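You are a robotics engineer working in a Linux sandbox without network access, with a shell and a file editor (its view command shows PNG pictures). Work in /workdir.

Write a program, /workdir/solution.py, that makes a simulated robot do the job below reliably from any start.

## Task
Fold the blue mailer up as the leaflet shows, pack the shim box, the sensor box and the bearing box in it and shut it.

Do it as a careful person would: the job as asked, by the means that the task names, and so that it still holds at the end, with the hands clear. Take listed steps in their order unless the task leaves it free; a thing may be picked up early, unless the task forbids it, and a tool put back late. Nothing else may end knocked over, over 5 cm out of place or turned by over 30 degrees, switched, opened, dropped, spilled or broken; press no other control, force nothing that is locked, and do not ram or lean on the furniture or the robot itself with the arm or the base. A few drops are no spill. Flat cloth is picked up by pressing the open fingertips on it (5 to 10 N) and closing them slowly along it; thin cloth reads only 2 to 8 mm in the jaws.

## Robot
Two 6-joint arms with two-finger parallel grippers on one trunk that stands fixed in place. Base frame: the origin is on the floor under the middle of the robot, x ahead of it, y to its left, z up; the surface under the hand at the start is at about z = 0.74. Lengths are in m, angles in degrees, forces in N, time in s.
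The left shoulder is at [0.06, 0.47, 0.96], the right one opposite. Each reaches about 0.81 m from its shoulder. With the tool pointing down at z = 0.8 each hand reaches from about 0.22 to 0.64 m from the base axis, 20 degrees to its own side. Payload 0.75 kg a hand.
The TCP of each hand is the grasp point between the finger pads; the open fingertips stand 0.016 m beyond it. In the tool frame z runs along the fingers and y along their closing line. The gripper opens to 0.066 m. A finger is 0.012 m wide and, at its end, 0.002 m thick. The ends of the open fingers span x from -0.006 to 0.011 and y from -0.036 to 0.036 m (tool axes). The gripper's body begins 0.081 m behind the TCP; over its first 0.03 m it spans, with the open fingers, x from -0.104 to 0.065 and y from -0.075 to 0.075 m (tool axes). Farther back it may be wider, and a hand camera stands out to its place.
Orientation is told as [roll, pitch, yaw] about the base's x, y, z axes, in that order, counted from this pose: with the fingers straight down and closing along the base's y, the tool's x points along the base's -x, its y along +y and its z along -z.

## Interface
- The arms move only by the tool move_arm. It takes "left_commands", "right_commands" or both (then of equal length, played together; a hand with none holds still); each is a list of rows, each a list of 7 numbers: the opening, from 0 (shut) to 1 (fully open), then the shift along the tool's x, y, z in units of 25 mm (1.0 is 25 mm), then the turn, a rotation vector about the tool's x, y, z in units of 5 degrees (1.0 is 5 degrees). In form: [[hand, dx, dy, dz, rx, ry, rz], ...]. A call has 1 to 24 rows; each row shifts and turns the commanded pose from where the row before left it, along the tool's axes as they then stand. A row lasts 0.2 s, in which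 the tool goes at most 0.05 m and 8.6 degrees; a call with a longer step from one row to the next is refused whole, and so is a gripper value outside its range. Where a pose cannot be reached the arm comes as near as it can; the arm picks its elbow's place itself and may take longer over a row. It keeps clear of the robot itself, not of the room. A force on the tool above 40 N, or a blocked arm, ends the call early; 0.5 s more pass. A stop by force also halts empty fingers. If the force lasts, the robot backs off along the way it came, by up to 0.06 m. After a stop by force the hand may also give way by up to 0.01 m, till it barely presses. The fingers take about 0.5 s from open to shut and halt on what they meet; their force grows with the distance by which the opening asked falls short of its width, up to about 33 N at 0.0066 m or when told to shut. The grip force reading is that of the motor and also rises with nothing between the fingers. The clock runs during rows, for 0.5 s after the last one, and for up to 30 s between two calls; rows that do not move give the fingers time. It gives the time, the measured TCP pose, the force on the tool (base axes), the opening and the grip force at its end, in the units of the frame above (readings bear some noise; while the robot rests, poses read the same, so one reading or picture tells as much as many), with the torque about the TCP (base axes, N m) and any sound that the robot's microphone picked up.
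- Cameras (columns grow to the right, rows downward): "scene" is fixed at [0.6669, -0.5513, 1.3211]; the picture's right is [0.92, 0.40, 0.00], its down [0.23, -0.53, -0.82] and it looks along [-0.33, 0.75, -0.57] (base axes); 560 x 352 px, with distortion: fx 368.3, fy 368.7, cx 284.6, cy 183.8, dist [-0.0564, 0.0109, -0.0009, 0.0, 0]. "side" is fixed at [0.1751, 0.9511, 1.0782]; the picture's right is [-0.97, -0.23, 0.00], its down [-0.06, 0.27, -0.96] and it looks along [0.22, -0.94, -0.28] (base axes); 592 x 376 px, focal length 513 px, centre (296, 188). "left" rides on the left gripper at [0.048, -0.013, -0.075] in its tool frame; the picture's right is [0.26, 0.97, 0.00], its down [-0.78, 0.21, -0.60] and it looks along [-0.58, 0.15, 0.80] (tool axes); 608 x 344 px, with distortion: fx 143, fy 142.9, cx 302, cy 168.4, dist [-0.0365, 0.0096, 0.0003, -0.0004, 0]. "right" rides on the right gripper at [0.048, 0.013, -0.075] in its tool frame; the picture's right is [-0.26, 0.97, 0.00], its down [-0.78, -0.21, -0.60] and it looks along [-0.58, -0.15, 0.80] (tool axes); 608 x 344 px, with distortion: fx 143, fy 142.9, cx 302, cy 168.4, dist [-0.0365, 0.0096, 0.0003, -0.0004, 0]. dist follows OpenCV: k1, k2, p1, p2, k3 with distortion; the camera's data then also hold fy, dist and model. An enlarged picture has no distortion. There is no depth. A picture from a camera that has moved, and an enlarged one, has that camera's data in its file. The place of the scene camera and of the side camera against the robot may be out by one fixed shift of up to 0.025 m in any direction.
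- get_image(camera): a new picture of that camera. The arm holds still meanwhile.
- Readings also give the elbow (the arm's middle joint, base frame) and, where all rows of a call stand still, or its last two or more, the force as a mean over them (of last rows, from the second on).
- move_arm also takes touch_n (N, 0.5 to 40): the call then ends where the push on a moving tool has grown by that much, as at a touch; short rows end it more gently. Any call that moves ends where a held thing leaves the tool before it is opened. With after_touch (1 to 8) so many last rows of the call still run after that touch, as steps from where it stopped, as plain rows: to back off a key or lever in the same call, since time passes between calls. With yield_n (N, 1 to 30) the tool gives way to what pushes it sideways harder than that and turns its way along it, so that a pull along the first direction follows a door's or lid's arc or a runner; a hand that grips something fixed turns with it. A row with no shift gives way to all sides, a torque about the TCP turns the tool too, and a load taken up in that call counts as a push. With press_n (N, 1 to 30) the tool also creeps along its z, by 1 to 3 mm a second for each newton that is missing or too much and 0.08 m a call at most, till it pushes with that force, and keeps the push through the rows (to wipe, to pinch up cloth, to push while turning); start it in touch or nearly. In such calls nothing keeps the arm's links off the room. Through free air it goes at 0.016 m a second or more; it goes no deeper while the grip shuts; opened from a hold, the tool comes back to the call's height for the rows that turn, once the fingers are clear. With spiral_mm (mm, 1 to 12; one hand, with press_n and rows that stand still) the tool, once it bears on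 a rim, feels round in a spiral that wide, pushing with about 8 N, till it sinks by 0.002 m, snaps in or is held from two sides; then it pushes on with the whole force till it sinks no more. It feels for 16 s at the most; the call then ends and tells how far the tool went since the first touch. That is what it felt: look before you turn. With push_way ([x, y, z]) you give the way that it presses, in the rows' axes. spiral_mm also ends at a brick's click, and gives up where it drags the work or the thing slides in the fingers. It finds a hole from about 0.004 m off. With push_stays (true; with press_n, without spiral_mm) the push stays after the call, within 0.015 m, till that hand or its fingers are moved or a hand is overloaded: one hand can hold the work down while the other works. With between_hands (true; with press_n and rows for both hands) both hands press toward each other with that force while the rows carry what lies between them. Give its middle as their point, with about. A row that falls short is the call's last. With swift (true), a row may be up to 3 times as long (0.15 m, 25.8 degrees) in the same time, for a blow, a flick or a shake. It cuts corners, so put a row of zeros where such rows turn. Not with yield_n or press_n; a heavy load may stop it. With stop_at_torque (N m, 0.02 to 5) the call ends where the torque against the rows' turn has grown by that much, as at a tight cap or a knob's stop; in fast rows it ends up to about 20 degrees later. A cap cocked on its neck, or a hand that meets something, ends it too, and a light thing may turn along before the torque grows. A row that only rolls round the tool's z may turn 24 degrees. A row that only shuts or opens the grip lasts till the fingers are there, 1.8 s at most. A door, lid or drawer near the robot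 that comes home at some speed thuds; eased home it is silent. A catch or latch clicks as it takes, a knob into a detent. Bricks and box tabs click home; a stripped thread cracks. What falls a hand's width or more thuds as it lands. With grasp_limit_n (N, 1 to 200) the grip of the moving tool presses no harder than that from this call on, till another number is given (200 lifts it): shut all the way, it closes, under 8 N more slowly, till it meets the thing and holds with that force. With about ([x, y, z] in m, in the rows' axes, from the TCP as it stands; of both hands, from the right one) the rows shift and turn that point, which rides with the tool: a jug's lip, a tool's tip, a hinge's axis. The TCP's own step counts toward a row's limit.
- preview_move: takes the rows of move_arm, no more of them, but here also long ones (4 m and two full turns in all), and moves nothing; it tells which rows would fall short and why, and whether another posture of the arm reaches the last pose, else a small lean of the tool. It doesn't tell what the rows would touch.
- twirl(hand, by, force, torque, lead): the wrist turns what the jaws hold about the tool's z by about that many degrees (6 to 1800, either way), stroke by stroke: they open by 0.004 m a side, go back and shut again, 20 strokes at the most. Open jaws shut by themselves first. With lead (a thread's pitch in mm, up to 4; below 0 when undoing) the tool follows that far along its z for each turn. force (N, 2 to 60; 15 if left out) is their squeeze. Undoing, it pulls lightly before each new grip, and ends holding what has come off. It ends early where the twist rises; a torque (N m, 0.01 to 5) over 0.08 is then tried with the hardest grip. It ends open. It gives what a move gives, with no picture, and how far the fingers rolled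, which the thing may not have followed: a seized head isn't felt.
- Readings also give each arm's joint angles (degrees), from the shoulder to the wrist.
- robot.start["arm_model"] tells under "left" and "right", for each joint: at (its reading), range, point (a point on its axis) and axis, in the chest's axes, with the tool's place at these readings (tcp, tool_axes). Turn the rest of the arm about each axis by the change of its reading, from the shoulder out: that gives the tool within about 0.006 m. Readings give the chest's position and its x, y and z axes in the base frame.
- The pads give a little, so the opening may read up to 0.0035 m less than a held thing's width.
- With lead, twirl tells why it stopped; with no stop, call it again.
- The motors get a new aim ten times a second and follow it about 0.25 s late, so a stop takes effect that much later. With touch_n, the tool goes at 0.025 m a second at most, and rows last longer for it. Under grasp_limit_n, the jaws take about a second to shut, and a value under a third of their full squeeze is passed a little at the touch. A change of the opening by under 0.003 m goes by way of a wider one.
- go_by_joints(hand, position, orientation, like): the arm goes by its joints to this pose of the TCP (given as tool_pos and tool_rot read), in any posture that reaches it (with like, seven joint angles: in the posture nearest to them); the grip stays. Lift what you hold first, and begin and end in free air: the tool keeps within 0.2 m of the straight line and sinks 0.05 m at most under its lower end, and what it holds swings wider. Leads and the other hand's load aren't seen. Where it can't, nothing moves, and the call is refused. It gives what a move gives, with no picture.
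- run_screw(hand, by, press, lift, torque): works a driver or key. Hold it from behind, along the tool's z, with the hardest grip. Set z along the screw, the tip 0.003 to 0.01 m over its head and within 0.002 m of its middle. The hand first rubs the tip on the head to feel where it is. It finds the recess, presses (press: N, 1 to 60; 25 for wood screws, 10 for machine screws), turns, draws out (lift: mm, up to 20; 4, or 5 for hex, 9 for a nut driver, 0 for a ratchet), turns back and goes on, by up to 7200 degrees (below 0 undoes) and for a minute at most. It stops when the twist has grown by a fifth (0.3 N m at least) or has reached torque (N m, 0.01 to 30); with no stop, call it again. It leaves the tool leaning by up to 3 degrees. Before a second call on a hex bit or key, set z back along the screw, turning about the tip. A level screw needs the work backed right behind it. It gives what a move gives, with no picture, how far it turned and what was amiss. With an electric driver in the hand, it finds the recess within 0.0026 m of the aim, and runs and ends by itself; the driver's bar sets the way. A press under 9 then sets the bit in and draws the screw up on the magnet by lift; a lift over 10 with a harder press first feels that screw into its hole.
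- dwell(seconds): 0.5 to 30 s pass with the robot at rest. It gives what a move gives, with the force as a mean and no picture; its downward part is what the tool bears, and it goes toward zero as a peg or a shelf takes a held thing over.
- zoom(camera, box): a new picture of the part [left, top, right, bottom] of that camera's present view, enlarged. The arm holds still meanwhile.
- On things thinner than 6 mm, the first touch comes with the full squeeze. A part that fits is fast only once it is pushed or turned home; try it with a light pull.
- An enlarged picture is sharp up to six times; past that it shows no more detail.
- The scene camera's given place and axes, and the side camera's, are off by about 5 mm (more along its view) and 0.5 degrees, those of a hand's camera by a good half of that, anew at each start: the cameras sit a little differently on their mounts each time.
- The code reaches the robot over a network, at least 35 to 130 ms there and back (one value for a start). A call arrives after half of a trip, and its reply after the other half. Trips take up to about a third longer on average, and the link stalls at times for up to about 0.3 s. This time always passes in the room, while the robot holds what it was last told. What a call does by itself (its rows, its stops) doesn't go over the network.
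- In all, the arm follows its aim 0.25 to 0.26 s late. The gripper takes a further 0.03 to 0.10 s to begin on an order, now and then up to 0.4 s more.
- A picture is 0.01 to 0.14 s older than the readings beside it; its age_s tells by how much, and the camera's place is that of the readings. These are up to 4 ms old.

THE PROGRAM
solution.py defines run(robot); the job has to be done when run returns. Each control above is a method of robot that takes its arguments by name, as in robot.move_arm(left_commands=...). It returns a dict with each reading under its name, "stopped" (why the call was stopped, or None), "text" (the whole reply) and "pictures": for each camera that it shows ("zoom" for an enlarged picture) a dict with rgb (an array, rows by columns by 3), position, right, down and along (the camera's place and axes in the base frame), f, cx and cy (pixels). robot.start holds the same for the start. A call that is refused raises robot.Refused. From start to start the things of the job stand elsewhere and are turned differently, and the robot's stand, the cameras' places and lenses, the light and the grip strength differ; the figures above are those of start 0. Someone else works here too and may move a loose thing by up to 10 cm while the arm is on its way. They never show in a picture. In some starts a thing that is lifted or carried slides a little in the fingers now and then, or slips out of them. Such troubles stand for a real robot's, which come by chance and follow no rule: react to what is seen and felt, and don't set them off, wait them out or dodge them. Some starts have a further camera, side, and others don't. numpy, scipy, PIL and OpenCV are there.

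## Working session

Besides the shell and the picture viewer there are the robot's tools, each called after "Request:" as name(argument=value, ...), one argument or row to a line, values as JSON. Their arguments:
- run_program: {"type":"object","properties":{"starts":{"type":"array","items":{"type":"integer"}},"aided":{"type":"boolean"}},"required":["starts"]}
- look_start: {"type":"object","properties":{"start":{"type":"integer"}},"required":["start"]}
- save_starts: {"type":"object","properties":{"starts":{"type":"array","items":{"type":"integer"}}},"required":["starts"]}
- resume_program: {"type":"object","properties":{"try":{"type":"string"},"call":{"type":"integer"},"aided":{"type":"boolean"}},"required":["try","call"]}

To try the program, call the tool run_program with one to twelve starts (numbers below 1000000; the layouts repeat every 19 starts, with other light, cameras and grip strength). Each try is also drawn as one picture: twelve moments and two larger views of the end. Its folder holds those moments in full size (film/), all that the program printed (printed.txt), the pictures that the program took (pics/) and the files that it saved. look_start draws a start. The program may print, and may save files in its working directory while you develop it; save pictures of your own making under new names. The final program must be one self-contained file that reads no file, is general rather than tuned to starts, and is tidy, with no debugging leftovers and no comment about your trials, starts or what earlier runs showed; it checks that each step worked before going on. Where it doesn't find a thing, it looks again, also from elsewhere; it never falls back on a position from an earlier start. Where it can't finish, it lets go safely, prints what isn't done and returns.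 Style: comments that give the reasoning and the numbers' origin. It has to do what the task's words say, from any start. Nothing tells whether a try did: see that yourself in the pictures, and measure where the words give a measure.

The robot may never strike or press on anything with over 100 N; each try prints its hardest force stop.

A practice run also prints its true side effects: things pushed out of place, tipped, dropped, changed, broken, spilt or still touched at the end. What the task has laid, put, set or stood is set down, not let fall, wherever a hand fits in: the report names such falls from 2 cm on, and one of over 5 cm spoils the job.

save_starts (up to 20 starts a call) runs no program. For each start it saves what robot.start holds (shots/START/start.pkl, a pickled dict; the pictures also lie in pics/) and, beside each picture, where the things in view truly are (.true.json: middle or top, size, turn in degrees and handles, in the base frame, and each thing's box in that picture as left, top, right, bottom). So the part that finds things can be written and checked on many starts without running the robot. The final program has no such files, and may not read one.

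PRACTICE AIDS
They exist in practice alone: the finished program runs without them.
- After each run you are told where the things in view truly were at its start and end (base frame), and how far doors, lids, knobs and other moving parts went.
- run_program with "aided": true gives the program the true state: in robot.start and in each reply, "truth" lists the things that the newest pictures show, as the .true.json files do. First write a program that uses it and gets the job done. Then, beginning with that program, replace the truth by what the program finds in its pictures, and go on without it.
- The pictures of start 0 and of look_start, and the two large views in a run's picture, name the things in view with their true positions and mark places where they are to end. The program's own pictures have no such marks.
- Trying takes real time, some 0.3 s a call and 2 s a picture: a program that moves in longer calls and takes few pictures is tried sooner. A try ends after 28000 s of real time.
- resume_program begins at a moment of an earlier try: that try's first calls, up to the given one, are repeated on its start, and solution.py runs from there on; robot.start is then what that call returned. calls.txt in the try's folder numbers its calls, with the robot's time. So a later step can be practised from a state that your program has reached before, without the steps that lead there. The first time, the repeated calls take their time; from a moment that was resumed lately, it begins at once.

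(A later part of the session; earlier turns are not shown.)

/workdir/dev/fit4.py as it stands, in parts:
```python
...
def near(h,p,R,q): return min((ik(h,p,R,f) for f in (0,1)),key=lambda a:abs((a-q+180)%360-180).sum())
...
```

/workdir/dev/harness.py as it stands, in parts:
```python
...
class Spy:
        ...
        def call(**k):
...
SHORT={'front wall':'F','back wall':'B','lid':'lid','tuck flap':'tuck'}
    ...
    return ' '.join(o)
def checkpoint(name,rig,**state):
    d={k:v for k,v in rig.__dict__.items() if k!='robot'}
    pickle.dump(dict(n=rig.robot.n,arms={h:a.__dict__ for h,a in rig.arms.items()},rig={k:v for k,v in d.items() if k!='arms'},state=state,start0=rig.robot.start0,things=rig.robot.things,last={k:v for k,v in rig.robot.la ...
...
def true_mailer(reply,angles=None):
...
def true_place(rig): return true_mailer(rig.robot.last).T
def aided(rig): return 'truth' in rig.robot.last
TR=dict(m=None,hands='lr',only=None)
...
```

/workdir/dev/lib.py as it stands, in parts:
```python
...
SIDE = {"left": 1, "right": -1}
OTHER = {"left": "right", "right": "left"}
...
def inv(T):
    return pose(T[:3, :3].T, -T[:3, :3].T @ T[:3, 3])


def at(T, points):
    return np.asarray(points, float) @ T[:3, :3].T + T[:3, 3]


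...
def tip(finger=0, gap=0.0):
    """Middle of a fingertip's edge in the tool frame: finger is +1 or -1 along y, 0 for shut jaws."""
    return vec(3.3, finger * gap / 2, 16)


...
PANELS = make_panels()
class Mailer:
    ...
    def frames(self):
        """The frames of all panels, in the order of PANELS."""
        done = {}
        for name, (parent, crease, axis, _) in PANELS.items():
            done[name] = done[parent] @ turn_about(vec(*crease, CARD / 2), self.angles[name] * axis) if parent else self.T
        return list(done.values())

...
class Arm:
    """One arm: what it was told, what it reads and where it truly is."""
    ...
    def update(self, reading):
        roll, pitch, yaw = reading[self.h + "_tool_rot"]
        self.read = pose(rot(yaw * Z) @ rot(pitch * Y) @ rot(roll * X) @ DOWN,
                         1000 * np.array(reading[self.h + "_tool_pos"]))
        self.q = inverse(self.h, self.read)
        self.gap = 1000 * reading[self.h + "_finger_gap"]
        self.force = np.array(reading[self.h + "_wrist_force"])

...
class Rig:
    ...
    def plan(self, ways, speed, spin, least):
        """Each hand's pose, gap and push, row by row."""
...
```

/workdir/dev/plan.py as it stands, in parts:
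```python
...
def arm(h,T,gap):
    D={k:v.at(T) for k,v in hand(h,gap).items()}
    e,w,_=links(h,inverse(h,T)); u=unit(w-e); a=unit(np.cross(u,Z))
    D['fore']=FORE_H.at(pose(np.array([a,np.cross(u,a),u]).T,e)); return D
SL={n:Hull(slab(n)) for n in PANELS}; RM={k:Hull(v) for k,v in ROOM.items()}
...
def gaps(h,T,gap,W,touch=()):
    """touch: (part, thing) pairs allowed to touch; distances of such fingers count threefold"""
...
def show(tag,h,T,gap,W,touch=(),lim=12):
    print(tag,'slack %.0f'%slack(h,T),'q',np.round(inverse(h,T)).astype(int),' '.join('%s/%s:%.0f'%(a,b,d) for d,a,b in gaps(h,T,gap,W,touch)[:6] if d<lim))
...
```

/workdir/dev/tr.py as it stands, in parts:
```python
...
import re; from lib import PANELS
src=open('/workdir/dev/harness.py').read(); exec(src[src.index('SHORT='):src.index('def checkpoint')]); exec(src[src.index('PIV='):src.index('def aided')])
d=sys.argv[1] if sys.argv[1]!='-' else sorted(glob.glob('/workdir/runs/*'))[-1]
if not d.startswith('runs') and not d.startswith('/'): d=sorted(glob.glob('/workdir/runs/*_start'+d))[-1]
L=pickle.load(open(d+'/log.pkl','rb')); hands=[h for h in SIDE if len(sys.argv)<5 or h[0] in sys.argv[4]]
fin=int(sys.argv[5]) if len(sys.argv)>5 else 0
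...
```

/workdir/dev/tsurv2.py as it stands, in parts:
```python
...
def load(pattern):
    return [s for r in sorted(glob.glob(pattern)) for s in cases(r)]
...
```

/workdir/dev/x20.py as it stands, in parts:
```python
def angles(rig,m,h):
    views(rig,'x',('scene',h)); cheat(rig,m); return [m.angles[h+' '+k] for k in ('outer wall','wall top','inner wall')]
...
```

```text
truly, at the start (base frame, m): blue mailer middle [0.264, 0.054, 0.741], turned -97.0 degrees; shim box middle [0.346, 0.429, 0.748], turned 47.0 degrees; blue mailer inside top [0.268, 0.053, 0.743], turned -97.0 degrees; sensor box middle [0.46, 0.252, 0.748], turned -44.0 degrees; bearing box middle [0.443, -0.397, 0.748], turned -105.0 degrees; blue mailer right outer wall middle [0.247, -0.075, 0.741], turned to -0.0 degrees (shut 90.0, open 0.0); blue mailer right back ear middle [0.34, -0.072, 0.741], turned to 0.0 degrees (shut 90.0, open 0.0); blue mailer right wall top middle [0.242, -0.115, 0.741], turned to 0.0 degrees (shut 90.0, open 0.0); blue mailer left wall top middle [0.286, 0.222, 0.741], turned to 0.0 degrees (shut 90.0, open 0.0); blue mailer left inner wall middle [0.291, 0.261, 0.741], turned to 0.0 degrees (shut 90.0, open 0.0); blue mailer right inner wall middle [0.237, -0.154, 0.741], turned to 0.0 degrees (shut 90.0, open 0.0); blue mailer left outer wall middle [0.281, 0.183, 0.741], turned to -0.0 degrees (shut 90.0, open 0.0); blue mailer left back ear middle [0.37, 0.156, 0.741], turned to 0.0 degrees (shut 90.0, open 0.0); blue mailer right front ear middle [0.158, -0.049, 0.741], turned to -0.0 degrees (shut 90.0, open 0.0); blue mailer back wall middle [0.356, 0.042, 0.741], turned to -0.0 degrees (shut 90.0, open 0.0); blue mailer right lid wing middle [0.432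, -0.078, 0.741], turned to 0.0 degrees (shut 90.0, open 0.0)
truly, at the end (base frame, m): blue mailer middle [0.449, 0.029, 0.798], turned -73.0 degrees; shim box middle [0.437, 0.029, 0.789], turned -163.0 degrees; blue mailer inside top [0.448, 0.028, 0.802], turned -73.0 degrees; sensor box middle [0.421, 0.017, 0.781], turned 107.0 degrees; bearing box middle [0.378, 0.007, 0.766], turned -163.0 degrees; blue mailer left back ear middle [0.391, 0.105, 0.838], turned to 89.9 degrees (shut 90.0, open 0.0); blue mailer left outer wall middle [0.387, 0.108, 0.802], turned to 89.7 degrees (shut 90.0, open 0.0); blue mailer left wall top middle [0.353, 0.094, 0.807], turned to 80.9 degrees (shut 90.0, open 0.0); blue mailer left inner wall middle [0.387, 0.1, 0.802], turned to 98.5 degrees (shut 90.0, open 0.0); blue mailer left lid wing middle [0.364, 0.083, 0.811], turned to 102.0 degrees (shut 90.0, open 0.0); blue mailer right wall top middle [0.405, -0.079, 0.807], turned to 80.6 degrees (shut 90.0, open 0.0); blue mailer right back ear middle [0.443, -0.067, 0.838], turned to 89.9 degrees (shut 90.0, open 0.0); blue mailer right lid wing middle [0.408, -0.063, 0.811], turned to 101.8 degrees (shut 90.0, open 0.0); blue mailer left front ear middle [0.382, 0.102, 0.767], turned to 89.9 degrees (shut 90.0, open 0.0); blue mailer right outer wall middle [0.441, -0.071, 0.802], turned to 89.7 degrees (shut 90.0, open 0.0); blue mailer right inner wall middle [0.437, -0.065, 0.802], turned to 98.8 degrees (shut 90.0, open 0.0)
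truly, parts that move: blue mailer right outer wall turns from 90 (shut) to 0 (open) degrees: -0 at the start, -0.2 to 91.1 on the way, 89.7 at the end; blue mailer right back ear turns from 90 (shut) to 0 (open) degrees: 0 at the start, -20.4 to 172 on the way, 89.9 at the end; blue mailer right wall top turns from 90 (shut) to 0 (open) degrees: 0 at the start, -0.2 to 95.3 on the way, 80.6 at the end; blue mailer left wall top turns from 90 (shut) to 0 (open) degrees: 0 at the start, -1.1 to 93 on the way, 80.9 at the end; blue mailer left inner wall turns from 90 (shut) to 0 (open) degrees: 0 at the start, -0.1 to 110.7 on the way, 98.5 at the end; blue mailer right inner wall turns from 90 (shut) to 0 (open) degrees: 0 at the start, -0.1 to 110.2 on the way, 98.8 at the end; blue mailer left outer wall turns from 90 (shut) to 0 (open) degrees: -0 at the start, -0.1 to 91.4 on the way, 89.7 at the end; blue mailer left back ear turns from 90 (shut) to 0 (open) degrees: 0 at the start, -34.8 to 172 on the way, 89.9 at the end
Done: the back wall raised
Done: the back wall upright
Done: the front wall raised
Done: the front wall upright
Done: the left ears in
Done: the right ears in
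Done: the left wall latched
Done: the right wall latched
Done: the shim box packed
Done: the sensor box packed
Done: the bearing box packed
Done: the left lid wing folded
Done: the right lid wing folded
Done: the lid shut

start 27: the program ran to its end; ended at 1154 s after 632 calls; force stops 0; side effects: none; picture: runs/077_start27/film.png
truly, at the start (base frame, m): blue mailer middle [0.263, 0.025, 0.741], turned -97.0 degrees; shim box middle [0.214, 0.327, 0.748], turned -70.0 degrees; blue mailer inside top [0.267, 0.025, 0.743], turned -97.0 degrees; sensor box middle [0.433, 0.343, 0.748], turned -59.0 degrees; bearing box middle [0.274, -0.344, 0.748], turned -130.0 degrees; blue mailer right back ear middle [0.341, -0.1, 0.741], turned to 0.0 degrees (shut 90.0, open 0.0); blue mailer back wall middle [0.356, 0.015, 0.741], turned to -0.0 degrees (shut 90.0, open 0.0); blue mailer right lid wing middle [0.434, -0.104, 0.741], turned to 0.0 degrees (shut 90.0, open 0.0); blue mailer right outer wall middle [0.249, -0.104, 0.741], turned to -0.0 degrees (shut 90.0, open 0.0); blue mailer right wall top middle [0.244, -0.143, 0.741], turned to 0.0 degrees (shut 90.0, open 0.0); blue mailer lid middle [0.447, 0.004, 0.741], turned to -0.0 degrees (shut 90.0, open 0.0); blue mailer right inner wall middle [0.24, -0.182, 0.741], turned to 0.0 degrees (shut 90.0, open 0.0); blue mailer right front ear middle [0.159, -0.079, 0.741], turned to -0.0 degrees (shut 90.0, open 0.0); blue mailer tuck flap middle [0.534, -0.006, 0.741], turned to -0.0 degrees (shut 90.0, open 0.0); blue mailer left back ear middle [0.367, 0.129, 0.741], turned to 0.0 degrees (shut 90.0, open 0.0); blue mailer front wall middle [0.171, 0.036, 0.741], turned to -0.0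 degrees (shut 90.0, open 0.0)
truly, at the end (base frame, m): blue mailer middle [0.412, 0.024, 0.741], turned -97.0 degrees; shim box middle [0.415, 0.023, 0.751], turned 172.0 degrees; blue mailer inside top [0.416, 0.024, 0.743], turned -97.0 degrees; sensor box middle [0.404, 0.026, 0.767], turned 83.0 degrees; bearing box middle [0.405, 0.027, 0.784], turned -6.0 degrees; blue mailer left wall top middle [0.423, 0.114, 0.815], turned to 79.6 degrees (shut 90.0, open 0.0); blue mailer right wall top middle [0.401, -0.065, 0.815], turned to 79.6 degrees (shut 90.0, open 0.0); blue mailer left front ear middle [0.388, 0.118, 0.78], turned to 89.9 degrees (shut 90.0, open 0.0); blue mailer left outer wall middle [0.424, 0.117, 0.778], turned to 89.7 degrees (shut 90.0, open 0.0); blue mailer left inner wall middle [0.423, 0.11, 0.78], turned to 99.7 degrees (shut 90.0, open 0.0); blue mailer left lid wing middle [0.428, 0.099, 0.786], turned to 102.4 degrees (shut 90.0, open 0.0); blue mailer right front ear middle [0.366, -0.061, 0.78], turned to 89.9 degrees (shut 90.0, open 0.0); blue mailer right outer wall middle [0.401, -0.069, 0.778], turned to 89.7 degrees (shut 90.0, open 0.0); blue mailer left back ear middle [0.456, 0.11, 0.778], turned to 89.5 degrees (shut 90.0, open 0.0); blue mailer right inner wall middle [0.402, -0.062, 0.78], turned to 99.7 degrees (shut 90.0, open 0.0); blue mailer right lid wing middle [0.409, -0.052, 0.786], turned to 101.8 degrees (shut 90.0, open 0.0)
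truly, parts that move: blue mailer right back ear turns from 90 (shut) to 0 (open) degrees: 0 at the start, -20.8 to 172 on the way, 89.5 at the end; blue mailer back wall turns from 90 (shut) to 0 (open) degrees: -0 at the start, -0 to 149.8 on the way, 87.5 at the end; blue mailer right lid wing turns from 90 (shut) to 0 (open) degrees: 0 at the start, 0 to 172 on the way, 101.8 at the end; blue mailer right outer wall turns from 90 (shut) to 0 (open) degrees: -0 at the start, -0.1 to 91.9 on the way, 89.7 at the end; blue mailer right wall top turns from 90 (shut) to 0 (open) degrees: 0 at the start, -1.1 to 90.1 on the way, 79.6 at the end; blue mailer lid turns from 90 (shut) to 0 (open) degrees: -0 at the start, -35.5 to 94.9 on the way, 94.9 at the end; blue mailer right inner wall turns from 90 (shut) to 0 (open) degrees: 0 at the start, 0 to 109.8 on the way, 99.7 at the end; blue mailer right front ear turns from 90 (shut) to 0 (open) degrees: -0 at the start, -14.3 to 172 on the way, 89.9 at the end
On the way to the back wall raised: the sensor box is not in the jaws
Done: the back wall raised
Done: the back wall upright
Done: the front wall raised
Done: the front wall upright
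Done: the left ears in
Done: the right ears in
Done: the left wall latched
Done: the right wall latched
Done: the shim box packed
Done: the sensor box packed
Done: the bearing box packed
Done: the left lid wing folded
Done: the right lid wing folded
Done: the lid shut

start 28: the program ran to its end; ended at 888 s after 505 calls; force stops 2, the hardest at 40 N; side effects: none; picture: runs/077_start28/film.png
truly, at the start (base frame, m): blue mailer middle [0.295, 0.095, 0.741], turned -102.0 degrees; shim box middle [0.322, 0.478, 0.748], turned -82.0 degrees; blue mailer inside top [0.299, 0.094, 0.743], turned -102.0 degrees; sensor box middle [0.51, 0.31, 0.748], turned 103.0 degrees; bearing box middle [0.255, -0.241, 0.748], turned 24.0 degrees; blue mailer right back ear middle [0.361, -0.037, 0.741], turned to 0.0 degrees (shut 90.0, open 0.0); blue mailer back wall middle [0.386, 0.075, 0.741], turned to -0.0 degrees (shut 90.0, open 0.0); blue mailer right outer wall middle [0.269, -0.033, 0.741], turned to -0.0 degrees (shut 90.0, open 0.0); blue mailer right lid wing middle [0.453, -0.05, 0.741], turned to 0.0 degrees (shut 90.0, open 0.0); blue mailer right wall top middle [0.26, -0.072, 0.741], turned to 0.0 degrees (shut 90.0, open 0.0); blue mailer lid middle [0.476, 0.057, 0.741], turned to -0.0 degrees (shut 90.0, open 0.0); blue mailer right inner wall middle [0.252, -0.11, 0.741], turned to 0.0 degrees (shut 90.0, open 0.0); blue mailer right front ear middle [0.182, 0.001, 0.741], turned to -0.0 degrees (shut 90.0, open 0.0); blue mailer front wall middle [0.205, 0.114, 0.741], turned to -0.0 degrees (shut 90.0, open 0.0); blue mailer left inner wall middle [0.338, 0.299, 0.741], turned to 0.0 degrees (shut 90.0, open 0.0);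 blue mailer left back ear middle [0.409, 0.189, 0.741], turned to 0.0 degrees (shut 90.0, open 0.0)
truly, at the end (base frame, m): blue mailer middle [0.414, -0.003, 0.741], turned -91.0 degrees; shim box middle [0.322, 0.478, 0.748], turned -82.0 degrees; blue mailer inside top [0.418, -0.003, 0.743], turned -91.0 degrees; sensor box middle [0.464, 0.444, 0.748], turned -179.0 degrees; bearing box middle [0.266, -0.377, 0.748], turned 1.0 degrees; blue mailer left wall top middle [0.415, 0.087, 0.816], turned to 72.9 degrees (shut 90.0, open 0.0); blue mailer right lid wing middle [0.499, -0.114, 0.864], turned to 0.6 degrees (shut 90.0, open 0.0); blue mailer left lid wing middle [0.502, 0.105, 0.864], turned to 1.0 degrees (shut 90.0, open 0.0); blue mailer right inner wall middle [0.41, -0.212, 0.742], turned to -0.1 degrees (shut 90.0, open 0.0); blue mailer right wall top middle [0.411, -0.173, 0.742], turned to -0.0 degrees (shut 90.0, open 0.0); blue mailer left front ear middle [0.379, 0.088, 0.78], turned to 89.5 degrees (shut 90.0, open 0.0); blue mailer right front ear middle [0.376, -0.087, 0.78], turned to 101.8 degrees (shut 90.0, open 0.0); blue mailer left outer wall middle [0.415, 0.09, 0.778], turned to 89.8 degrees (shut 90.0, open 0.0); blue mailer left inner wall middle [0.415, 0.083, 0.781], turned to 106.3 degrees (shut 90.0, open 0.0); blue mailer right outer wall middle [0.411, -0.133, 0.742], turned to 0.4 degrees (shut 90.0, open 0.0); blue mailer right back ear middle [0.449, -0.088, 0.78], turned to 102.0 degrees (shut 90.0, open 0.0)
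truly, parts that move: blue mailer right back ear turns from 90 (shut) to 0 (open) degrees: 0 at the start, -18.8 to 172 on the way, 102 at the end; blue mailer back wall turns from 90 (shut) to 0 (open) degrees: -0 at the start, -0 to 149.1 on the way, 82.6 at the end; blue mailer right outer wall turns from 90 (shut) to 0 (open) degrees: -0 at the start, -0 to 1.1 on the way, 0.4 at the end; blue mailer right lid wing turns from 90 (shut) to 0 (open) degrees: 0 at the start, 0 to 6 on the way, 0.6 at the end; blue mailer right wall top turns from 90 (shut) to 0 (open) degrees: 0 at the start, 0 to 0.3 on the way, -0 at the end; blue mailer lid turns from 90 (shut) to 0 (open) degrees: -0 at the start, -33.3 to 0.9 on the way, -15.5 at the end; blue mailer right inner wall turns from 90 (shut) to 0 (open) degrees: 0 at the start, -0.1 to 0 on the way, -0.1 at the end; blue mailer right front ear turns from 90 (shut) to 0 (open) degrees: -0 at the start, -1.7 to 172 on the way, 101.8 at the end
On the way to the back wall raised: the sensor box is not in the jaws
Done: the back wall raised
Done: the back wall upright
Done: the front wall raised
Done: the front wall upright
Done: the left ears in
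Done: the right ears in
On the way to the left wall latched: a move was stopped: stopped in row 8 (left hand): the force on the tool passed its limit at 40 N (the readings are from after the stop)

start 29: the program ran to its end; ended at 934 s after 545 calls; force stops 0; side effects: none; picture: runs/077_start29/film.png
truly, at the start (base frame, m): blue mailer middle [0.262, -0.091, 0.741], turned -84.0 degrees; shim box middle [0.484, 0.121, 0.748], turned 169.0 degrees; blue mailer inside top [0.266, -0.09, 0.743], turned -84.0 degrees; sensor box middle [0.269, 0.253, 0.748], turned 75.0 degrees; bearing box middle [0.501, -0.428, 0.748], turned 77.0 degrees; blue mailer right back ear middle [0.366, -0.195, 0.741], turned to 0.0 degrees (shut 90.0, open 0.0); blue mailer right lid wing middle [0.457, -0.179, 0.741], turned to 0.0 degrees (shut 90.0, open 0.0); blue mailer right outer wall middle [0.276, -0.22, 0.741], turned to -0.0 degrees (shut 90.0, open 0.0); blue mailer back wall middle [0.355, -0.08, 0.741], turned to -0.0 degrees (shut 90.0, open 0.0); blue mailer right wall top middle [0.28, -0.259, 0.741], turned to 0.0 degrees (shut 90.0, open 0.0); blue mailer right inner wall middle [0.285, -0.298, 0.741], turned to 0.0 degrees (shut 90.0, open 0.0); blue mailer lid middle [0.445, -0.07, 0.741], turned to -0.0 degrees (shut 90.0, open 0.0); blue mailer right front ear middle [0.183, -0.215, 0.741], turned to -0.0 degrees (shut 90.0, open 0.0); blue mailer left back ear middle [0.34, 0.034, 0.741], turned to 0.0 degrees (shut 90.0, open 0.0); blue mailer tuck flap middle [0.532, -0.061, 0.741], turned to -0.0 degrees (shut 90.0, open 0.0); blue mailer left inner wall middle [0.239, 0.117, 0.741], turned to 0.0 degrees (shut 90.0, open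 0.0)
truly, at the end (base frame, m): blue mailer middle [0.412, -0.011, 0.745], turned -91.0 degrees; shim box middle [0.474, 0.434, 0.748], turned 0.0 degrees; blue mailer inside top [0.416, -0.011, 0.746], turned -91.0 degrees; sensor box middle [0.262, 0.376, 0.748], turned -1.0 degrees; bearing box middle [0.468, -0.443, 0.748], turned 0.0 degrees; blue mailer left inner wall middle [0.419, 0.102, 0.858], turned to 2.3 degrees (shut 90.0, open 0.0); blue mailer left wall top middle [0.417, 0.098, 0.82], turned to 3.1 degrees (shut 90.0, open 0.0); blue mailer right inner wall middle [0.41, -0.22, 0.745], turned to -0.2 degrees (shut 90.0, open 0.0); blue mailer left outer wall middle [0.415, 0.09, 0.781], turned to 78.3 degrees (shut 90.0, open 0.0); blue mailer right wall top middle [0.41, -0.18, 0.745], turned to 0.5 degrees (shut 90.0, open 0.0); blue mailer right front ear middle [0.342, -0.095, 0.789], turned to 100.7 degrees (shut 90.0, open 0.0); blue mailer left front ear middle [0.344, 0.075, 0.789], turned to 102.6 degrees (shut 90.0, open 0.0); blue mailer right outer wall middle [0.41, -0.141, 0.745], turned to 0.0 degrees (shut 90.0, open 0.0); blue mailer left back ear middle [0.492, 0.081, 0.778], turned to 84.4 degrees (shut 90.0, open 0.0); blue mailer right back ear middle [0.498, -0.126, 0.759], turned to 9.4 degrees (shut 90.0, open 0.0); blue mailer front wall middle [0.327, -0.01, 0.77], turned to 35.2 degrees (shut 90.0, open 0.0)
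truly, parts that move: blue mailer right back ear turns from 90 (shut) to 0 (open) degrees: 0 at the start, -19.8 to 28.8 on the way, 9.4 at the end; blue mailer right lid wing turns from 90 (shut) to 0 (open) degrees: 0 at the start, -0.9 to 0.7 on the way, -0.8 at the end; blue mailer right outer wall turns from 90 (shut) to 0 (open) degrees: -0 at the start, -0.1 to 8.8 on the way, 0 at the end; blue mailer back wall turns from 90 (shut) to 0 (open) degrees: -0 at the start, -0 to 149.5 on the way, 25.2 at the end; blue mailer right wall top turns from 90 (shut) to 0 (open) degrees: 0 at the start, 0 to 0.9 on the way, 0.5 at the end; blue mailer right inner wall turns from 90 (shut) to 0 (open) degrees: 0 at the start, -0.2 to 0 on the way, -0.2 at the end; blue mailer lid turns from 90 (shut) to 0 (open) degrees: -0 at the start, -34.1 to 0.9 on the way, -15.6 at the end; blue mailer right front ear turns from 90 (shut) to 0 (open) degrees: -0 at the start, -0.7 to 172 on the way, 100.7 at the end
On the way to the back wall raised: the shim box is not in the jaws
Done: the back wall raised
Done: the back wall upright
Done: the front wall raised
Done: the front wall upright
Done: the left ears in
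Done: the right ears in

start 30: the program ran to its end; ended at 872 s after 482 calls; force stops 5, the hardest at 40 N; side effects: none; picture: runs/077_start30/film.png
truly, at the start (base frame, m): blue mailer middle [0.292, 0.05, 0.741], turned -93.0 degrees; shim box middle [0.455, 0.315, 0.748], turned -59.0 degrees; blue mailer inside top [0.296, 0.05, 0.743], turned -93.0 degrees; sensor box middle [0.325, 0.497, 0.748], turned 96.0 degrees; bearing box middle [0.261, -0.254, 0.748], turned -100.0 degrees; blue mailer right outer wall middle [0.285, -0.08, 0.741], turned to -0.0 degrees (shut 90.0, open 0.0); blue mailer front wall middle [0.2, 0.056, 0.741], turned to -0.0 degrees (shut 90.0, open 0.0); blue mailer back wall middle [0.385, 0.045, 0.741], turned to -0.0 degrees (shut 90.0, open 0.0); blue mailer right front ear middle [0.194, -0.059, 0.741], turned to -0.0 degrees (shut 90.0, open 0.0); blue mailer right back ear middle [0.377, -0.07, 0.741], turned to 0.0 degrees (shut 90.0, open 0.0); blue mailer right wall top middle [0.282, -0.119, 0.741], turned to 0.0 degrees (shut 90.0, open 0.0); blue mailer right inner wall middle [0.28, -0.158, 0.741], turned to 0.0 degrees (shut 90.0, open 0.0); blue mailer left outer wall middle [0.3, 0.18, 0.741], turned to -0.0 degrees (shut 90.0, open 0.0); blue mailer left front ear middle [0.207, 0.171, 0.741], turned to -0.0 degrees (shut 90.0, open 0.0); blue mailer left back ear middle [0.39, 0.16, 0.741], turned to 0.0 degrees (shut 90.0, open 0.0); blue mailer lid middle [0.476, 0.04, 0.741], turned to -0.0 degrees (shut 90.0, open 0.0)
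truly, at the end (base frame, m): blue mailer middle [0.439, -0.004, 0.741], turned -98.0 degrees; shim box middle [0.45, 0.437, 0.748], turned -1.0 degrees; blue mailer inside top [0.443, -0.005, 0.743], turned -98.0 degrees; sensor box middle [0.325, 0.497, 0.748], turned 96.0 degrees; bearing box middle [0.26, -0.38, 0.748], turned 178.0 degrees; blue mailer left wall top middle [0.459, 0.125, 0.805], turned to 72.3 degrees (shut 90.0, open 0.0); blue mailer left inner wall middle [0.454, 0.097, 0.832], turned to 8.8 degrees (shut 90.0, open 0.0); blue mailer right inner wall middle [0.409, -0.211, 0.742], turned to 0.1 degrees (shut 90.0, open 0.0); blue mailer left outer wall middle [0.456, 0.108, 0.772], turned to 57.0 degrees (shut 90.0, open 0.0); blue mailer right wall top middle [0.414, -0.172, 0.742], turned to -0.1 degrees (shut 90.0, open 0.0); blue mailer right front ear middle [0.383, -0.082, 0.783], turned to 101.1 degrees (shut 90.0, open 0.0); blue mailer left front ear middle [0.408, 0.086, 0.783], turned to 101.4 degrees (shut 90.0, open 0.0); blue mailer right outer wall middle [0.42, -0.133, 0.742], turned to 0.1 degrees (shut 90.0, open 0.0); blue mailer right lid wing middle [0.534, -0.129, 0.855], turned to 1.1 degrees (shut 90.0, open 0.0); blue mailer right back ear middle [0.472, -0.095, 0.783], turned to 102.2 degrees (shut 90.0, open 0.0); blue mailer left back ear middle [0.497, 0.073, 0.783], turned to 101.6 degrees (shut 90.0, open 0.0)
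truly, parts that move: blue mailer right outer wall turns from 90 (shut) to 0 (open) degrees: -0 at the start, -0 to 1.1 on the way, 0.1 at the end; blue mailer front wall turns from 90 (shut) to 0 (open) degrees: -0 at the start, -0 to 134.9 on the way, 70.9 at the end; blue mailer back wall turns from 90 (shut) to 0 (open) degrees: -0 at the start, -0 to 148 on the way, 69.8 at the end; blue mailer right front ear turns from 90 (shut) to 0 (open) degrees: -0 at the start, -1 to 172 on the way, 101.1 at the end; blue mailer right back ear turns from 90 (shut) to 0 (open) degrees: 0 at the start, -15.5 to 172 on the way, 102.2 at the end; blue mailer right wall top turns from 90 (shut) to 0 (open) degrees: 0 at the start, -0.2 to 0.3 on the way, -0.1 at the end; blue mailer right inner wall turns from 90 (shut) to 0 (open) degrees: 0 at the start, -0.1 to 0.3 on the way, 0.1 at the end; blue mailer left outer wall turns from 90 (shut) to 0 (open) degrees: -0 at the start, -0.1 to 105.4 on the way, 57 at the end
Done: the back wall raised
Done: the back wall upright
Done: the front wall raised
Done: the front wall upright
Done: the left ears in
Done: the right ears in
On the way to the left wall latched: a move was stopped: stopped in row 10 (left hand): the force on the tool passed its limit at 40 N (the readings are from after the stop)
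On the way to the left wall latched: a move was stopped: stopped in row 7 (left hand): the force on the tool passed its limit at 40 N (the readings are from after the stop)
```

```bash
cd /workdir; cat > dev/show.sh <<'EOF'
#!/bin/bash
# show.sh run start from-pattern to-pattern : compact slice of out.txt
sed -n "/$3/,/$4/p" /workdir/runs/$1_start$2/out.txt | grep -v "box #" | sed 's/ stray / s/; s/ moved \[[^]]*\]//; s/  */ /g' | cut -c1-${W:-170}
EOF
chmod +x dev/show.sh; for s in 19 21; do echo == $s; dev/show.sh 077 $s "STAGE the left ears" "STAGE the left wall" | head -24; done
```

```text
== 19
STAGE the left ears in (0) #256 t424 at(422,7,-9)
 brought #264 t433 l[-60 26 117] e[0 1 -2] r[-46 -198 151] e[1 0 -1] M(409,1,0 y0 t0) F=88 B=79 Lfe=-14 Lbe=-14
 seen #267 s0.04 met 400 err [-0.7 -0. -0. ] 
 seen #274 s0.07 met 181 err [-0.8 -0.7 -0. ] 
 swept #278 t459 l[-27 82 45] e[3 4 -1] r[-4 -27 5] e[0 0 1] M(409,2,0 y0 t0) F=90 B=79 Lfe=116 Lbe=-14
 held gap 8 #280 t470 l[-56 52 43] e[1 2 -2] r[-4 -27 5] e[0 1 1] M(409,1,0 y0 t0) F=87 B=79 Lfe=172 Lbe=-14
 seen #285 s0.08 met 218 err [-0.6 -0.9 -0. ] Lfe102:-8
 seen #287 s0.05 met 191 err [-0.5 -0.7 0. ] Lfe102:-8
 swept #290 t492 l[49 107 47] e[-25 -20 -3] r[-4 -28 5] e[1 2 1] M(409,0,0 y0 t0) F=86 B=95 Lfe=102 Lbe=29
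 held gap 9 #292 t503 l[72 75 40] e[-19 -18 1] r[-4 -27 5] e[1 3 1] M(409,-1,0 y-1 t0) F=86 B=95 Lfe=102 Lbe=26
 seen #296 s0.38 met 13 err [ 16.4 -12.2 -11.4] lid-16:+13 Lfe102:-8 Lbe10:+90 Lwing-0:+11
 seen #301 s0.07 met 490 err [-0.3 0.1 0.1] Lfe102:-4 Lbe10:+87
STAGE the right ears in (0) #301 t516 at(392,8,12)
 brought #309 t527 l[-62 26 117] e[-3 -2 -1] r[-40 -205 150] e[0 2 0] M(412,4,0 y0 t0) F=87 B=84 Rfe=-15
 seen #312 s0.04 met 397 err [-0.6 -0. -0.1] Lbe10:+87
 seen #319 s0.06 met 165 err [-0.7 0.3 0.1] Lbe10:+87
 swept #323 t552 l[-4 29 3] e[0 -1 0] r[-27 -83 43] e[4 -3 1] M(412,4,0 y1 t0) F=89 B=84 Rfe=110 Rbe=-21
 held gap 8 #325 t564 l[-4 29 3] e[0 -1 0] r[-58 -55 40] e[2 1 2] M(412,4,0 y1 t0) F=85 B=83 Rfe=172 Rbe=-21
 seen #330 s0.06 met 189 err [-0.8 0.2 -0. ] Lbe10:+86 Rfe103:-8
 seen #332 s0.04 met 186 err [-0.3 -0.2 -0. ] Lbe10:+86 Rfe103:-8
 swept #335 t586 l[-5 29 3] e[0 -1 0] r[25 -86 46] e[-2 0 -2] M(412,4,0 y1 t0) F=84 B=92 Rfe=102 Rbe=106
 [336] TEXT stopped in row 13 (right hand): the held thing left the tool; the commanded pose is now th
 held gap 8 #338 t598 l[-5 28 3] e[0 -1 1] r[55 -57 40] e[-1 2 2] M(412,4,1 y1 t0) F=84 B=88 Rfe=102 Rbe=172
 seen #342 s0.04 met 189 err [-0.6 0.4 -0.1] Lbe9:+87 Rfe102:-9 Rbe103:-7
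== 21
STAGE the left ears in (0) #311 t522 at(434,5,-13)
 brought #319 t532 l[-67 25 115] e[-1 0 0] r[-40 -204 150] e[1 1 0] M(416,4,0 y0 t0) F=80 B=75 Lfe=-7
 seen #322 s0.03 met 418 err [0.2 0.5 0.1] 
 seen #329 s0.02 met 156 err [-0.5 -0.6 0. ] 
 swept #333 t558 l[-27 84 45] e[3 2 -1] r[-3 -28 5] e[0 0 1] M(416,4,0 y0 t0) F=88 B=75 Lfe=109 Lbe=-13
 held gap 8 #335 t568 l[-57 54 41] e[2 0 1] r[-3 -28 5] e[0 0 1] M(416,4,0 y0 t0) F=86 B=75 Lfe=172 Lbe=-13
 seen #340 s0.02 met 180 err [-0.1 -0.3 -0.1] Lfe102:-7
 seen #342 s0.02 met 183 err [0.3 0. 0.1] Lfe102:-8
 swept #345 t591 l[46 104 45] e[-22 -18 -2] r[-3 -28 5] e[1 1 1] M(416,4,0 y0 t0) F=81 B=94 Lfe=102 Lbe=41
 held gap 8 #347 t603 l[72 72 39] e[-17 -15 3] r[-3 -28 5] e[1 2 1] M(415,2,0 y0 t0) F=80 B=95 Lfe=102 Lbe=27
 seen #351 s0.31 met 16 err [ 16.9 -10.6 -11.1] lid-14:+10 Lfe102:-8 Lbe18:+83
 seen #356 s0.03 met 441 err [0.7 0.9 0. ] Lfe102:-5 Lbe18:+84
STAGE the right ears in (0) #356 t616 at(394,11,11)
 brought #364 t627 l[-63 27 115] e[-2 0 0] r[-33 -200 152] e[0 2 -2] M(412,3,0 y1 t0) F=81 B=82 Rfe=-1
 seen #367 s0.03 met 405 err [-0. 1.3 -0. ] Lfe102:-5 Lbe18:+84
 seen #374 s0.03 met 181 err [ 0.9 2. -0.1] lid-14:-4 Lfe102:-5 Lbe18:+83
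 swept #378 t652 l[-3 27 5] e[0 0 1] r[-26 -82 44] e[3 -2 0] M(412,3,0 y1 t0) F=88 B=82 Rfe=114 Rbe=-16
 held gap 8 #380 t663 l[-3 27 5] e[1 0 1] r[-54 -54 40] e[1 1 2] M(412,3,0 y1 t0) F=86 B=82 Rfe=172 Rbe=-16
 seen #385 s0.03 met 193 err [ 0.8 2. -0. ] lid-14:-5 Lfe102:-5 Lbe18:+83 Rfe102:-7
 seen #387 s0.03 met 175 err [0.6 1.8 0.1] Lfe102:-5 Lbe18:+83 Rfe102:-8
 swept #390 t686 l[-3 27 5] e[1 -1 1] r[24 -84 45] e[1 -1 -1] M(411,4,0 y1 t0) F=81 B=92 Rfe=102 Rbe=107
 held gap 8 #392 t697 l[-3 27 5] e[1 -1 1] r[59 -57 41] e[-4 3 1] M(411,4,0 y1 t0) F=81 B=86 Rfe=102 Rbe=172
 seen #396 s0.03 met 196 err [0.5 1.9 0.1] Lfe102:-5 Lbe18:+83 Rfe102:-8 Rbe102:-8
 seen #401 s0.03 met 427 err [0.3 1.5 0. ] Lfe102:-6 Lbe18:+83 Rfe102:-5
```

```bash
cd /workdir/dev; cat > near.py <<'EOF'
# near.py start call... : closest pairs between the hands and the true panels
import sys; from plan import *
import re,glob,pickle; from lib import PANELS,Mailer,Arm
from lib import *
import plan
src=open('/workdir/dev/harness.py').read(); exec(src[src.index('SHORT='):src.index('def checkpoint')]); exec(src[src.index('PIV='):src.index('def aided')])
d=sys.argv[1]
if not d.startswith('/'): d=sorted(glob.glob('/workdir/runs/*_start'+d))[-1]
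L=pickle.load(open(d+'/log.pkl','rb')); want=[int(x) for x in sys.argv[2:]]
for e in L:
    if 'truth' in e['r']: M=true_mailer(e['r'])
    if e['n'] in want and 'clock' in e['r']:
        T=e['fix']@M.T; ang={SHORT[k]:v for k,v in M.angles.items()}; F=plan.frames(ang); A={}
        for h in SIDE:
            a=Arm.__new__(Arm); a.__dict__.update(e['arms'][h]); a.update(e['r']); A[h]=a
        print(e['n'],{k:round(v) for k,v in ang.items() if abs(v)>3})
        for h,a in A.items():
            o=A[OTHER[h]]; W={n:plan.SL[n].at(T@F[n]) for n in plan.SL}; W.update({k:plan.RM[k] for k in('table','plate')}); W.update({'o_'+k:v for k,v in plan.arm(o.h,o.T,o.gap).items()})
            print('  ',h[0],np.round(at(inv(T)@a.T,tip())),'g%.0f'%a.gap,', '.join('%s/%s %.0f'%(x,y,dd) for dd,x,y in sorted(plan.gaps(h,a.T,a.gap,W))[:7] if dd<12))
EOF
python3 near.py 19 289 290 291 334 335; python3 near.py 21 344 345; cd ..; python3 dev/tr.py 19 286 291 l 1 B,lid,Lbe,Lwing
```

```text
289 {'F': 86, 'B': 79, 'lid': -17, 'Lfe': 102, 'Lbe': -14, 'Rfe': -15, 'Rbe': -21}
   l [125. 128.  36.] g66 f-1/Lbe 1, tip-1/Lbe 3, camera/table 12
   r [ -4. -27.   5.] g0 tip+1/floor 1, tip-1/floor 1, f+1/F 1, f-1/F 2, tip+1/table 4, tip-1/table 4, rail/F 9
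290 {'F': 86, 'B': 95, 'lid': -17, 'Lfe': 102, 'Lbe': 29, 'Rfe': -15, 'Rbe': -21}
   l [ 81. 111.  46.] g65 tip-1/Lbe 1, f-1/Lbe 1
   r [ -4. -28.   5.] g0 tip+1/floor 1, tip-1/floor 1, f+1/F 1, f-1/F 2, tip+1/table 4, tip-1/table 4, rail/F 9
291 {'F': 86, 'B': 95, 'lid': -16, 'Lfe': 102, 'Lbe': 26, 'Rfe': -15, 'Rbe': -21}
   l [72. 75. 40.] g9 f-1/Lwing -8, f-1/Lbe 2, f-1/B 2, bracket/Lwing 3, tip-1/B 3, tip-1/Lbe 3, rail/Lwing 6
   r [ -4. -27.   5.] g0 tip+1/floor 1, tip-1/floor 1, f+1/F 2, f-1/F 2, tip+1/table 4, tip-1/table 4, rail/F 9
334 {'F': 84, 'B': 84, 'lid': -16, 'Lfe': 102, 'Lbe': 10, 'Rfe': 102, 'Rbe': -21}
   l [-5. 28.  3.] g0 tip-1/floor -2, tip+1/floor -2, tip-1/table 1, tip+1/table 1, f-1/F 2, f+1/F 2, rail/F 7
   r [ 125. -125.   37.] g66 f+1/Rbe -0, tip+1/Rbe 2
335 {'F': 84, 'B': 92, 'lid': -16, 'Lfe': 102, 'Lbe': 10, 'Rfe': 102, 'Rbe': 106}
   l [-5. 29.  3.] g0 tip-1/floor -2, tip+1/floor -2, tip-1/table 1, tip+1/table 1, f-1/F 2, f+1/F 2, rail/F 7
   r [ 58. -88.  44.] g66 tip+1/Rbe 1, f+1/Rbe 11
344 {'F': 81, 'B': 76, 'lid': -13, 'Lfe': 102, 'Lbe': -13, 'Rbe': -16}
   l [125. 131.  31.] g66 f-1/Lbe 0, tip-1/Lbe 3, camera/table 8
   r [ -3. -28.   5.] g0 tip+1/floor 0, tip-1/floor 0, tip+1/table 3, tip-1/table 3, f+1/F 6, f-1/F 7, rail/F 8
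345 {'F': 81, 'B': 94, 'lid': -13, 'Lfe': 102, 'Lbe': 41, 'Rbe': -16}
   l [ 79. 108.  45.] g65 tip-1/Lbe -1, f-1/Lbe 2
   r [ -3. -28.   5.] g0 tip+1/floor 0, tip-1/floor 0, tip+1/table 3, tip-1/table 3, f+1/F 5, f-1/F 6, rail/F 8
286 t483 l[-11 182 162] e[-1 -2 0] F[8 -4 -2] g66 M(409,1,0 y0 t0) B=79 lid=-17 Lbe=-14 
288 t487 l[157 191 94] e[0 -1 -1] F[-8 1 3] g66 M(409,1,0 y0 t0) B=79 lid=-17 Lbe=-14 Lwing=0 
289 t488 l[158 129 35] e[0 1 -2] F[-9 2 4] g66 M(409,1,0 y0 t0) B=79 Lbe=-14 Lwing=0 
290 t492 l[114 114 45] e[-25 -24 -4] F[-2 13 6] g65 M(409,0,0 y0 t0) B=95 Lbe=29 Lwing=0 
291 t496 l[76 75 40] e[-19 -18 1] F[-7 12 4] g9 M(409,-1,0 y-1 t0) B=95 lid=-16 Lbe=26 Lwing=-2 
```

```bash
cd /workdir/dev; cat ov.py | head -30; python3 ov.py 19:301 19:296
```

```text
# ov.py start:n [start:n ...] -> v/a.png : logged surveys (ending at call n) with the fit's outline
from tsurv import *
ims=[]
for a in sys.argv[1:]:
    k,n=a.split(':'); run=k if k.startswith('runs') else sorted(glob.glob('/workdir/runs/*_start'+k))[-1]
    s=[s for s in surveys(run) if s['es'][-1]['n']==int(n)][0]; m=Mailer(s['es'][-1]['fit'][0]); m.angles=s['es'][-1]['fit'][1]
    V=s['views']; ims.append(overlay(V if len(V)==2 else V*2,m))
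cv2.imwrite('/workdir/v/a.png',np.vstack(ims))
```

View /workdir/v/a.png

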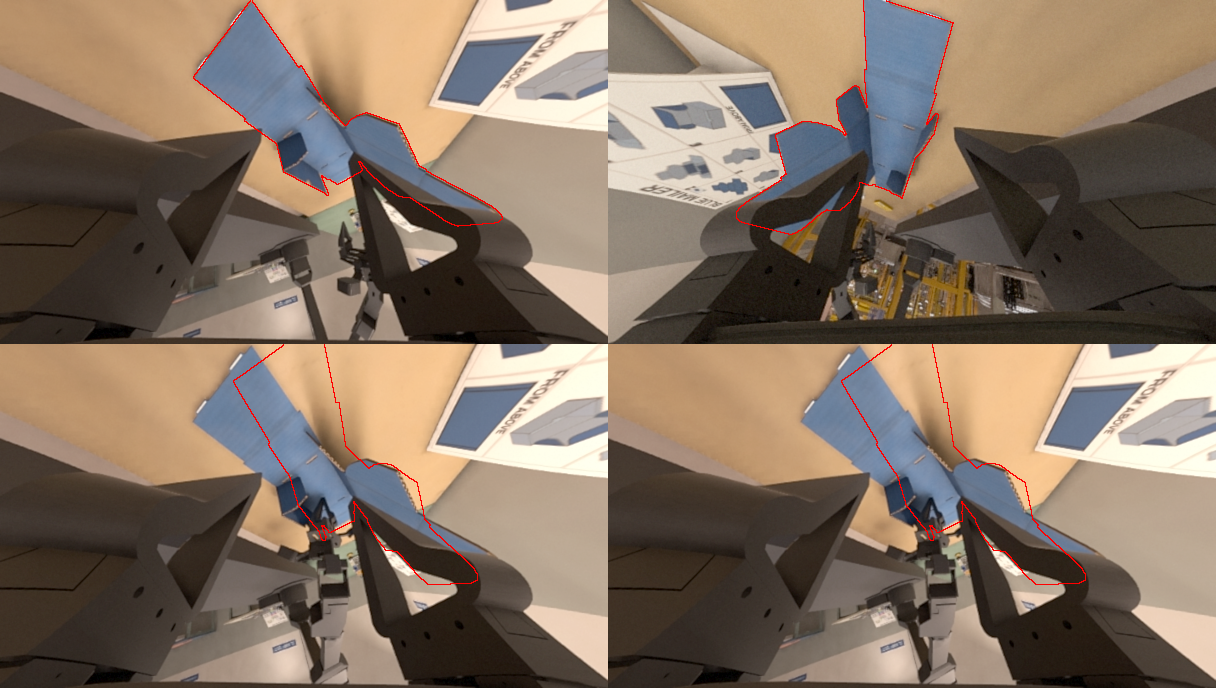

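```bash
cd /workdir; for s in 25 29; do echo == $s; dev/show.sh 077 $s "STAGE the left ears" "STAGE the left wall" | grep -v "seen.*s0.[01]" | cut -c1-140; done; echo; grep -h "swept" runs/077_start2[34678]/out.txt runs/077_start30/out.txt | grep -v wing | sed 's/M([^)]*)//; s/ t[0-9]* / /' | cut -c8-130 | grep -E "be=(1?[0-9][0-9])( |$)" | head -0; for s in 23 24 26 27 28 30; do grep -h "STAGE the left ears" -B1 runs/077_start$s/out.txt | cut -c1-100 | tr '\n' ' '; grep -m1 "swept" runs/077_start$s/out.txt | grep -o "F=.*"; done
```

```text
== 25
STAGE the left ears in (0) #334 t529 at(424,7,-7)
 picked gap 45.1 #345 t542 l[-36 435 29] e[2 0 2] r[-18 -212 151] e[1 2 -1] M(424,9,0 y-6 t0) F=85 B=80
 set gap 45.1 #348 t546 l[-34 433 6] e[0 0 -1] r[-18 -212 152] e[1 2 -2] M(424,9,0 y-6 t0) F=85 B=80
 swept #361 t575 l[-26 82 43] e[3 4 1] r[-3 -27 5] e[1 1 1] M(425,9,0 y-7 t0) F=90 B=80 Lfe=115 Lbe=-14
 held gap 8 #363 t586 l[-55 54 39] e[1 0 2] r[-3 -27 5] e[1 1 1] M(424,9,0 y-7 t0) F=88 B=80 Lfe=172 Lbe=-14
 swept #373 t608 l[44 106 46] e[-19 -20 -3] r[-4 -27 5] e[2 2 1] M(424,9,0 y-6 t0) F=85 B=93 Lfe=102 Lbe=44
 held gap 8 #375 t619 l[72 72 40] e[-16 -16 1] r[-3 -27 5] e[3 3 1] M(422,7,0 y-6 t0) F=85 B=95 Lfe=102 Lbe=26
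 seen #379 s0.34 met 20 err [ 19.3 -11.1 -11.3] lid-15:+16 Lfe102:-7 Lbe19:+80 Lwing-1:+10
STAGE the right ears in (0) #384 t633 at(404,14,5)
 picked gap 45.1 #397 t647 l[73 422 29] e[0 0 1] r[-54 -201 152] e[-1 1 -2] M(404,18,0 y5 t0) F=85 Rfe=0 Rbe=-19
 set gap 45.1 #400 t651 l[72 421 5] e[0 0 -1] r[-54 -201 153] e[0 1 -3] M(404,18,0 y5 t0) F=85 Rfe=0 Rbe=-19
 swept #413 t680 l[-2 28 6] e[0 0 0] r[-28 -84 43] e[5 -3 1] M(404,18,0 y5 t0) F=90 B=86 Rfe=112 Rbe=-19
 held gap 8 #415 t691 l[-2 28 6] e[0 -1 0] r[-57 -55 40] e[3 1 2] M(404,18,0 y6 t0) F=86 B=85 Rfe=172 Rbe=-19
 swept #425 t714 l[-2 28 6] e[0 -1 0] r[46 -109 46] e[-21 23 -2] M(404,19,0 y5 t0) F=85 B=95 Rfe=102 Rbe=28
 held gap 8 #427 t725 l[-2 28 6] e[1 -2 0] r[72 -73 39] e[-15 17 2] M(403,20,0 y5 t0) F=85 B=95 Rfe=102 Rbe=24
 seen #431 s0.35 met 14 err [17.2 9.6 10.1] B86:+5 lid-15:+8 Lfe102:-4 Lbe19:+81 Rfe102:-8 Rbe9:+91 Rwing-1:+6
STAGE the left wall latched (0) #436 t738 at(386,8,-5)
== 29
STAGE the left ears in (0) #320 t533 at(432,2,-8)
 brought #328 t542 l[-65 24 114] e[1 0 1] r[-21 -208 151] e[1 -1 -1] M(408,-1,0 y0 t0) F=80 B=79 Lfe=-9
 swept #342 t568 l[-27 83 45] e[3 4 -1] r[-4 -27 4] e[0 0 0] M(408,-1,0 y0 t0) F=88 B=79 Lfe=113 Lbe=-15
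 held gap 8 #344 t578 l[-57 54 41] e[2 1 0] r[-4 -27 4] e[0 0 0] M(407,-1,0 y0 t0) F=87 B=79 Lfe=172 Lbe=-15
 swept #354 t601 l[44 105 45] e[-22 -17 -1] r[-4 -26 4] e[1 1 1] M(407,-2,0 y0 t0) F=80 B=93 Lfe=102 Lbe=45
 held gap 8 #356 t612 l[70 75 39] e[-18 -16 2] r[-4 -26 4] e[1 3 1] M(407,-4,0 y-1 t0) F=80 B=95 Lfe=102 Lbe=27
 seen #360 s0.34 met 9 err [ 16.6 -11.2 -12.4] lid-16:+13 Lfe102:-8 Lbe19:+81
STAGE the right ears in (0) #365 t626 at(385,12,12)
 brought #373 t637 l[-66 27 114] e[0 0 1] r[-41 -196 153] e[0 0 -3] M(409,-4,0 y0 t0) F=80 B=83 Rfe=-1
 swept #387 t662 l[-5 30 4] e[0 0 1] r[-27 -84 43] e[4 -3 1] M(409,-4,0 y0 t0) F=88 B=83 Rfe=113 Rbe=-20
 held gap 12 #389 t673 l[-5 30 4] e[0 0 1] r[-56 -54 41] e[1 -1 0] M(409,-4,0 y0 t0) F=84 B=83 Rfe=168 Rbe=-20
 swept #399 t696 l[-5 30 3] e[1 -1 1] r[48 -107 45] e[-24 20 -1] M(409,-3,0 y0 t0) F=80 B=95 Rfe=101 Rbe=29
 held gap 8 #401 t706 l[-5 30 4] e[1 -2 1] r[72 -73 40] e[-17 17 1] M(409,-3,0 y0 t0) F=80 B=95 Rfe=101 Rbe=28
 seen #405 s0.34 met 18 err [15.8 10.6 10.7] F80:-4 lid-16:+6 Lbe19:+81 Rfe101:-7 Rbe10:+91
STAGE the left wall latched (0) #410 t720 at(390,-6,-10)

  seen #249 stray 0.03 met 429 moved [16  5 -9] err [-0.5  0.7 -0.1]  STAGE the left ears in (0) #249 t418 at(429,-1,-6) F=89 B=79 Lfe=113 Lbe=-13
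  seen #269 stray 0.04 met 508 moved [18  6 -8] err [ 0.1 -0.1  0.1]  STAGE the left ears in (0) #269 t460 at(426,10,-3) F=88 B=80 Lfe=117 Lbe=-17
  seen #321 stray 0.03 met 469 moved [13  6 -6] err [ 0.   0.4 -0.1]  STAGE the left ears in (0) #321 t532 at(428,5,-8) F=90 B=78 Lfe=116 Lbe=-17
  seen #311 stray 0.03 met 518 moved [19  8 -8] err [ 0.5  0.8 -0.1]  STAGE the left ears in (0) #311 t505 at(425,12,-7) F=91 B=79 Lfe=115 Lbe=-15
  seen #286 stray 0.03 met 475 moved [ 17   4 -10] err [-0.8 -0.3 -0. ]  STAGE the left ears in (0) #286 t485 at(425,5,-9) F=89 B=79 Lfe=113 Lbe=-12
  seen #270 stray 0.04 met 507 moved [ 16   4 -11] err [-1.2  0.9  0.1]  STAGE the left ears in (0) #270 t463 at(427,8,-7) F=89 B=76 Lfe=112 Lbe=-12
```

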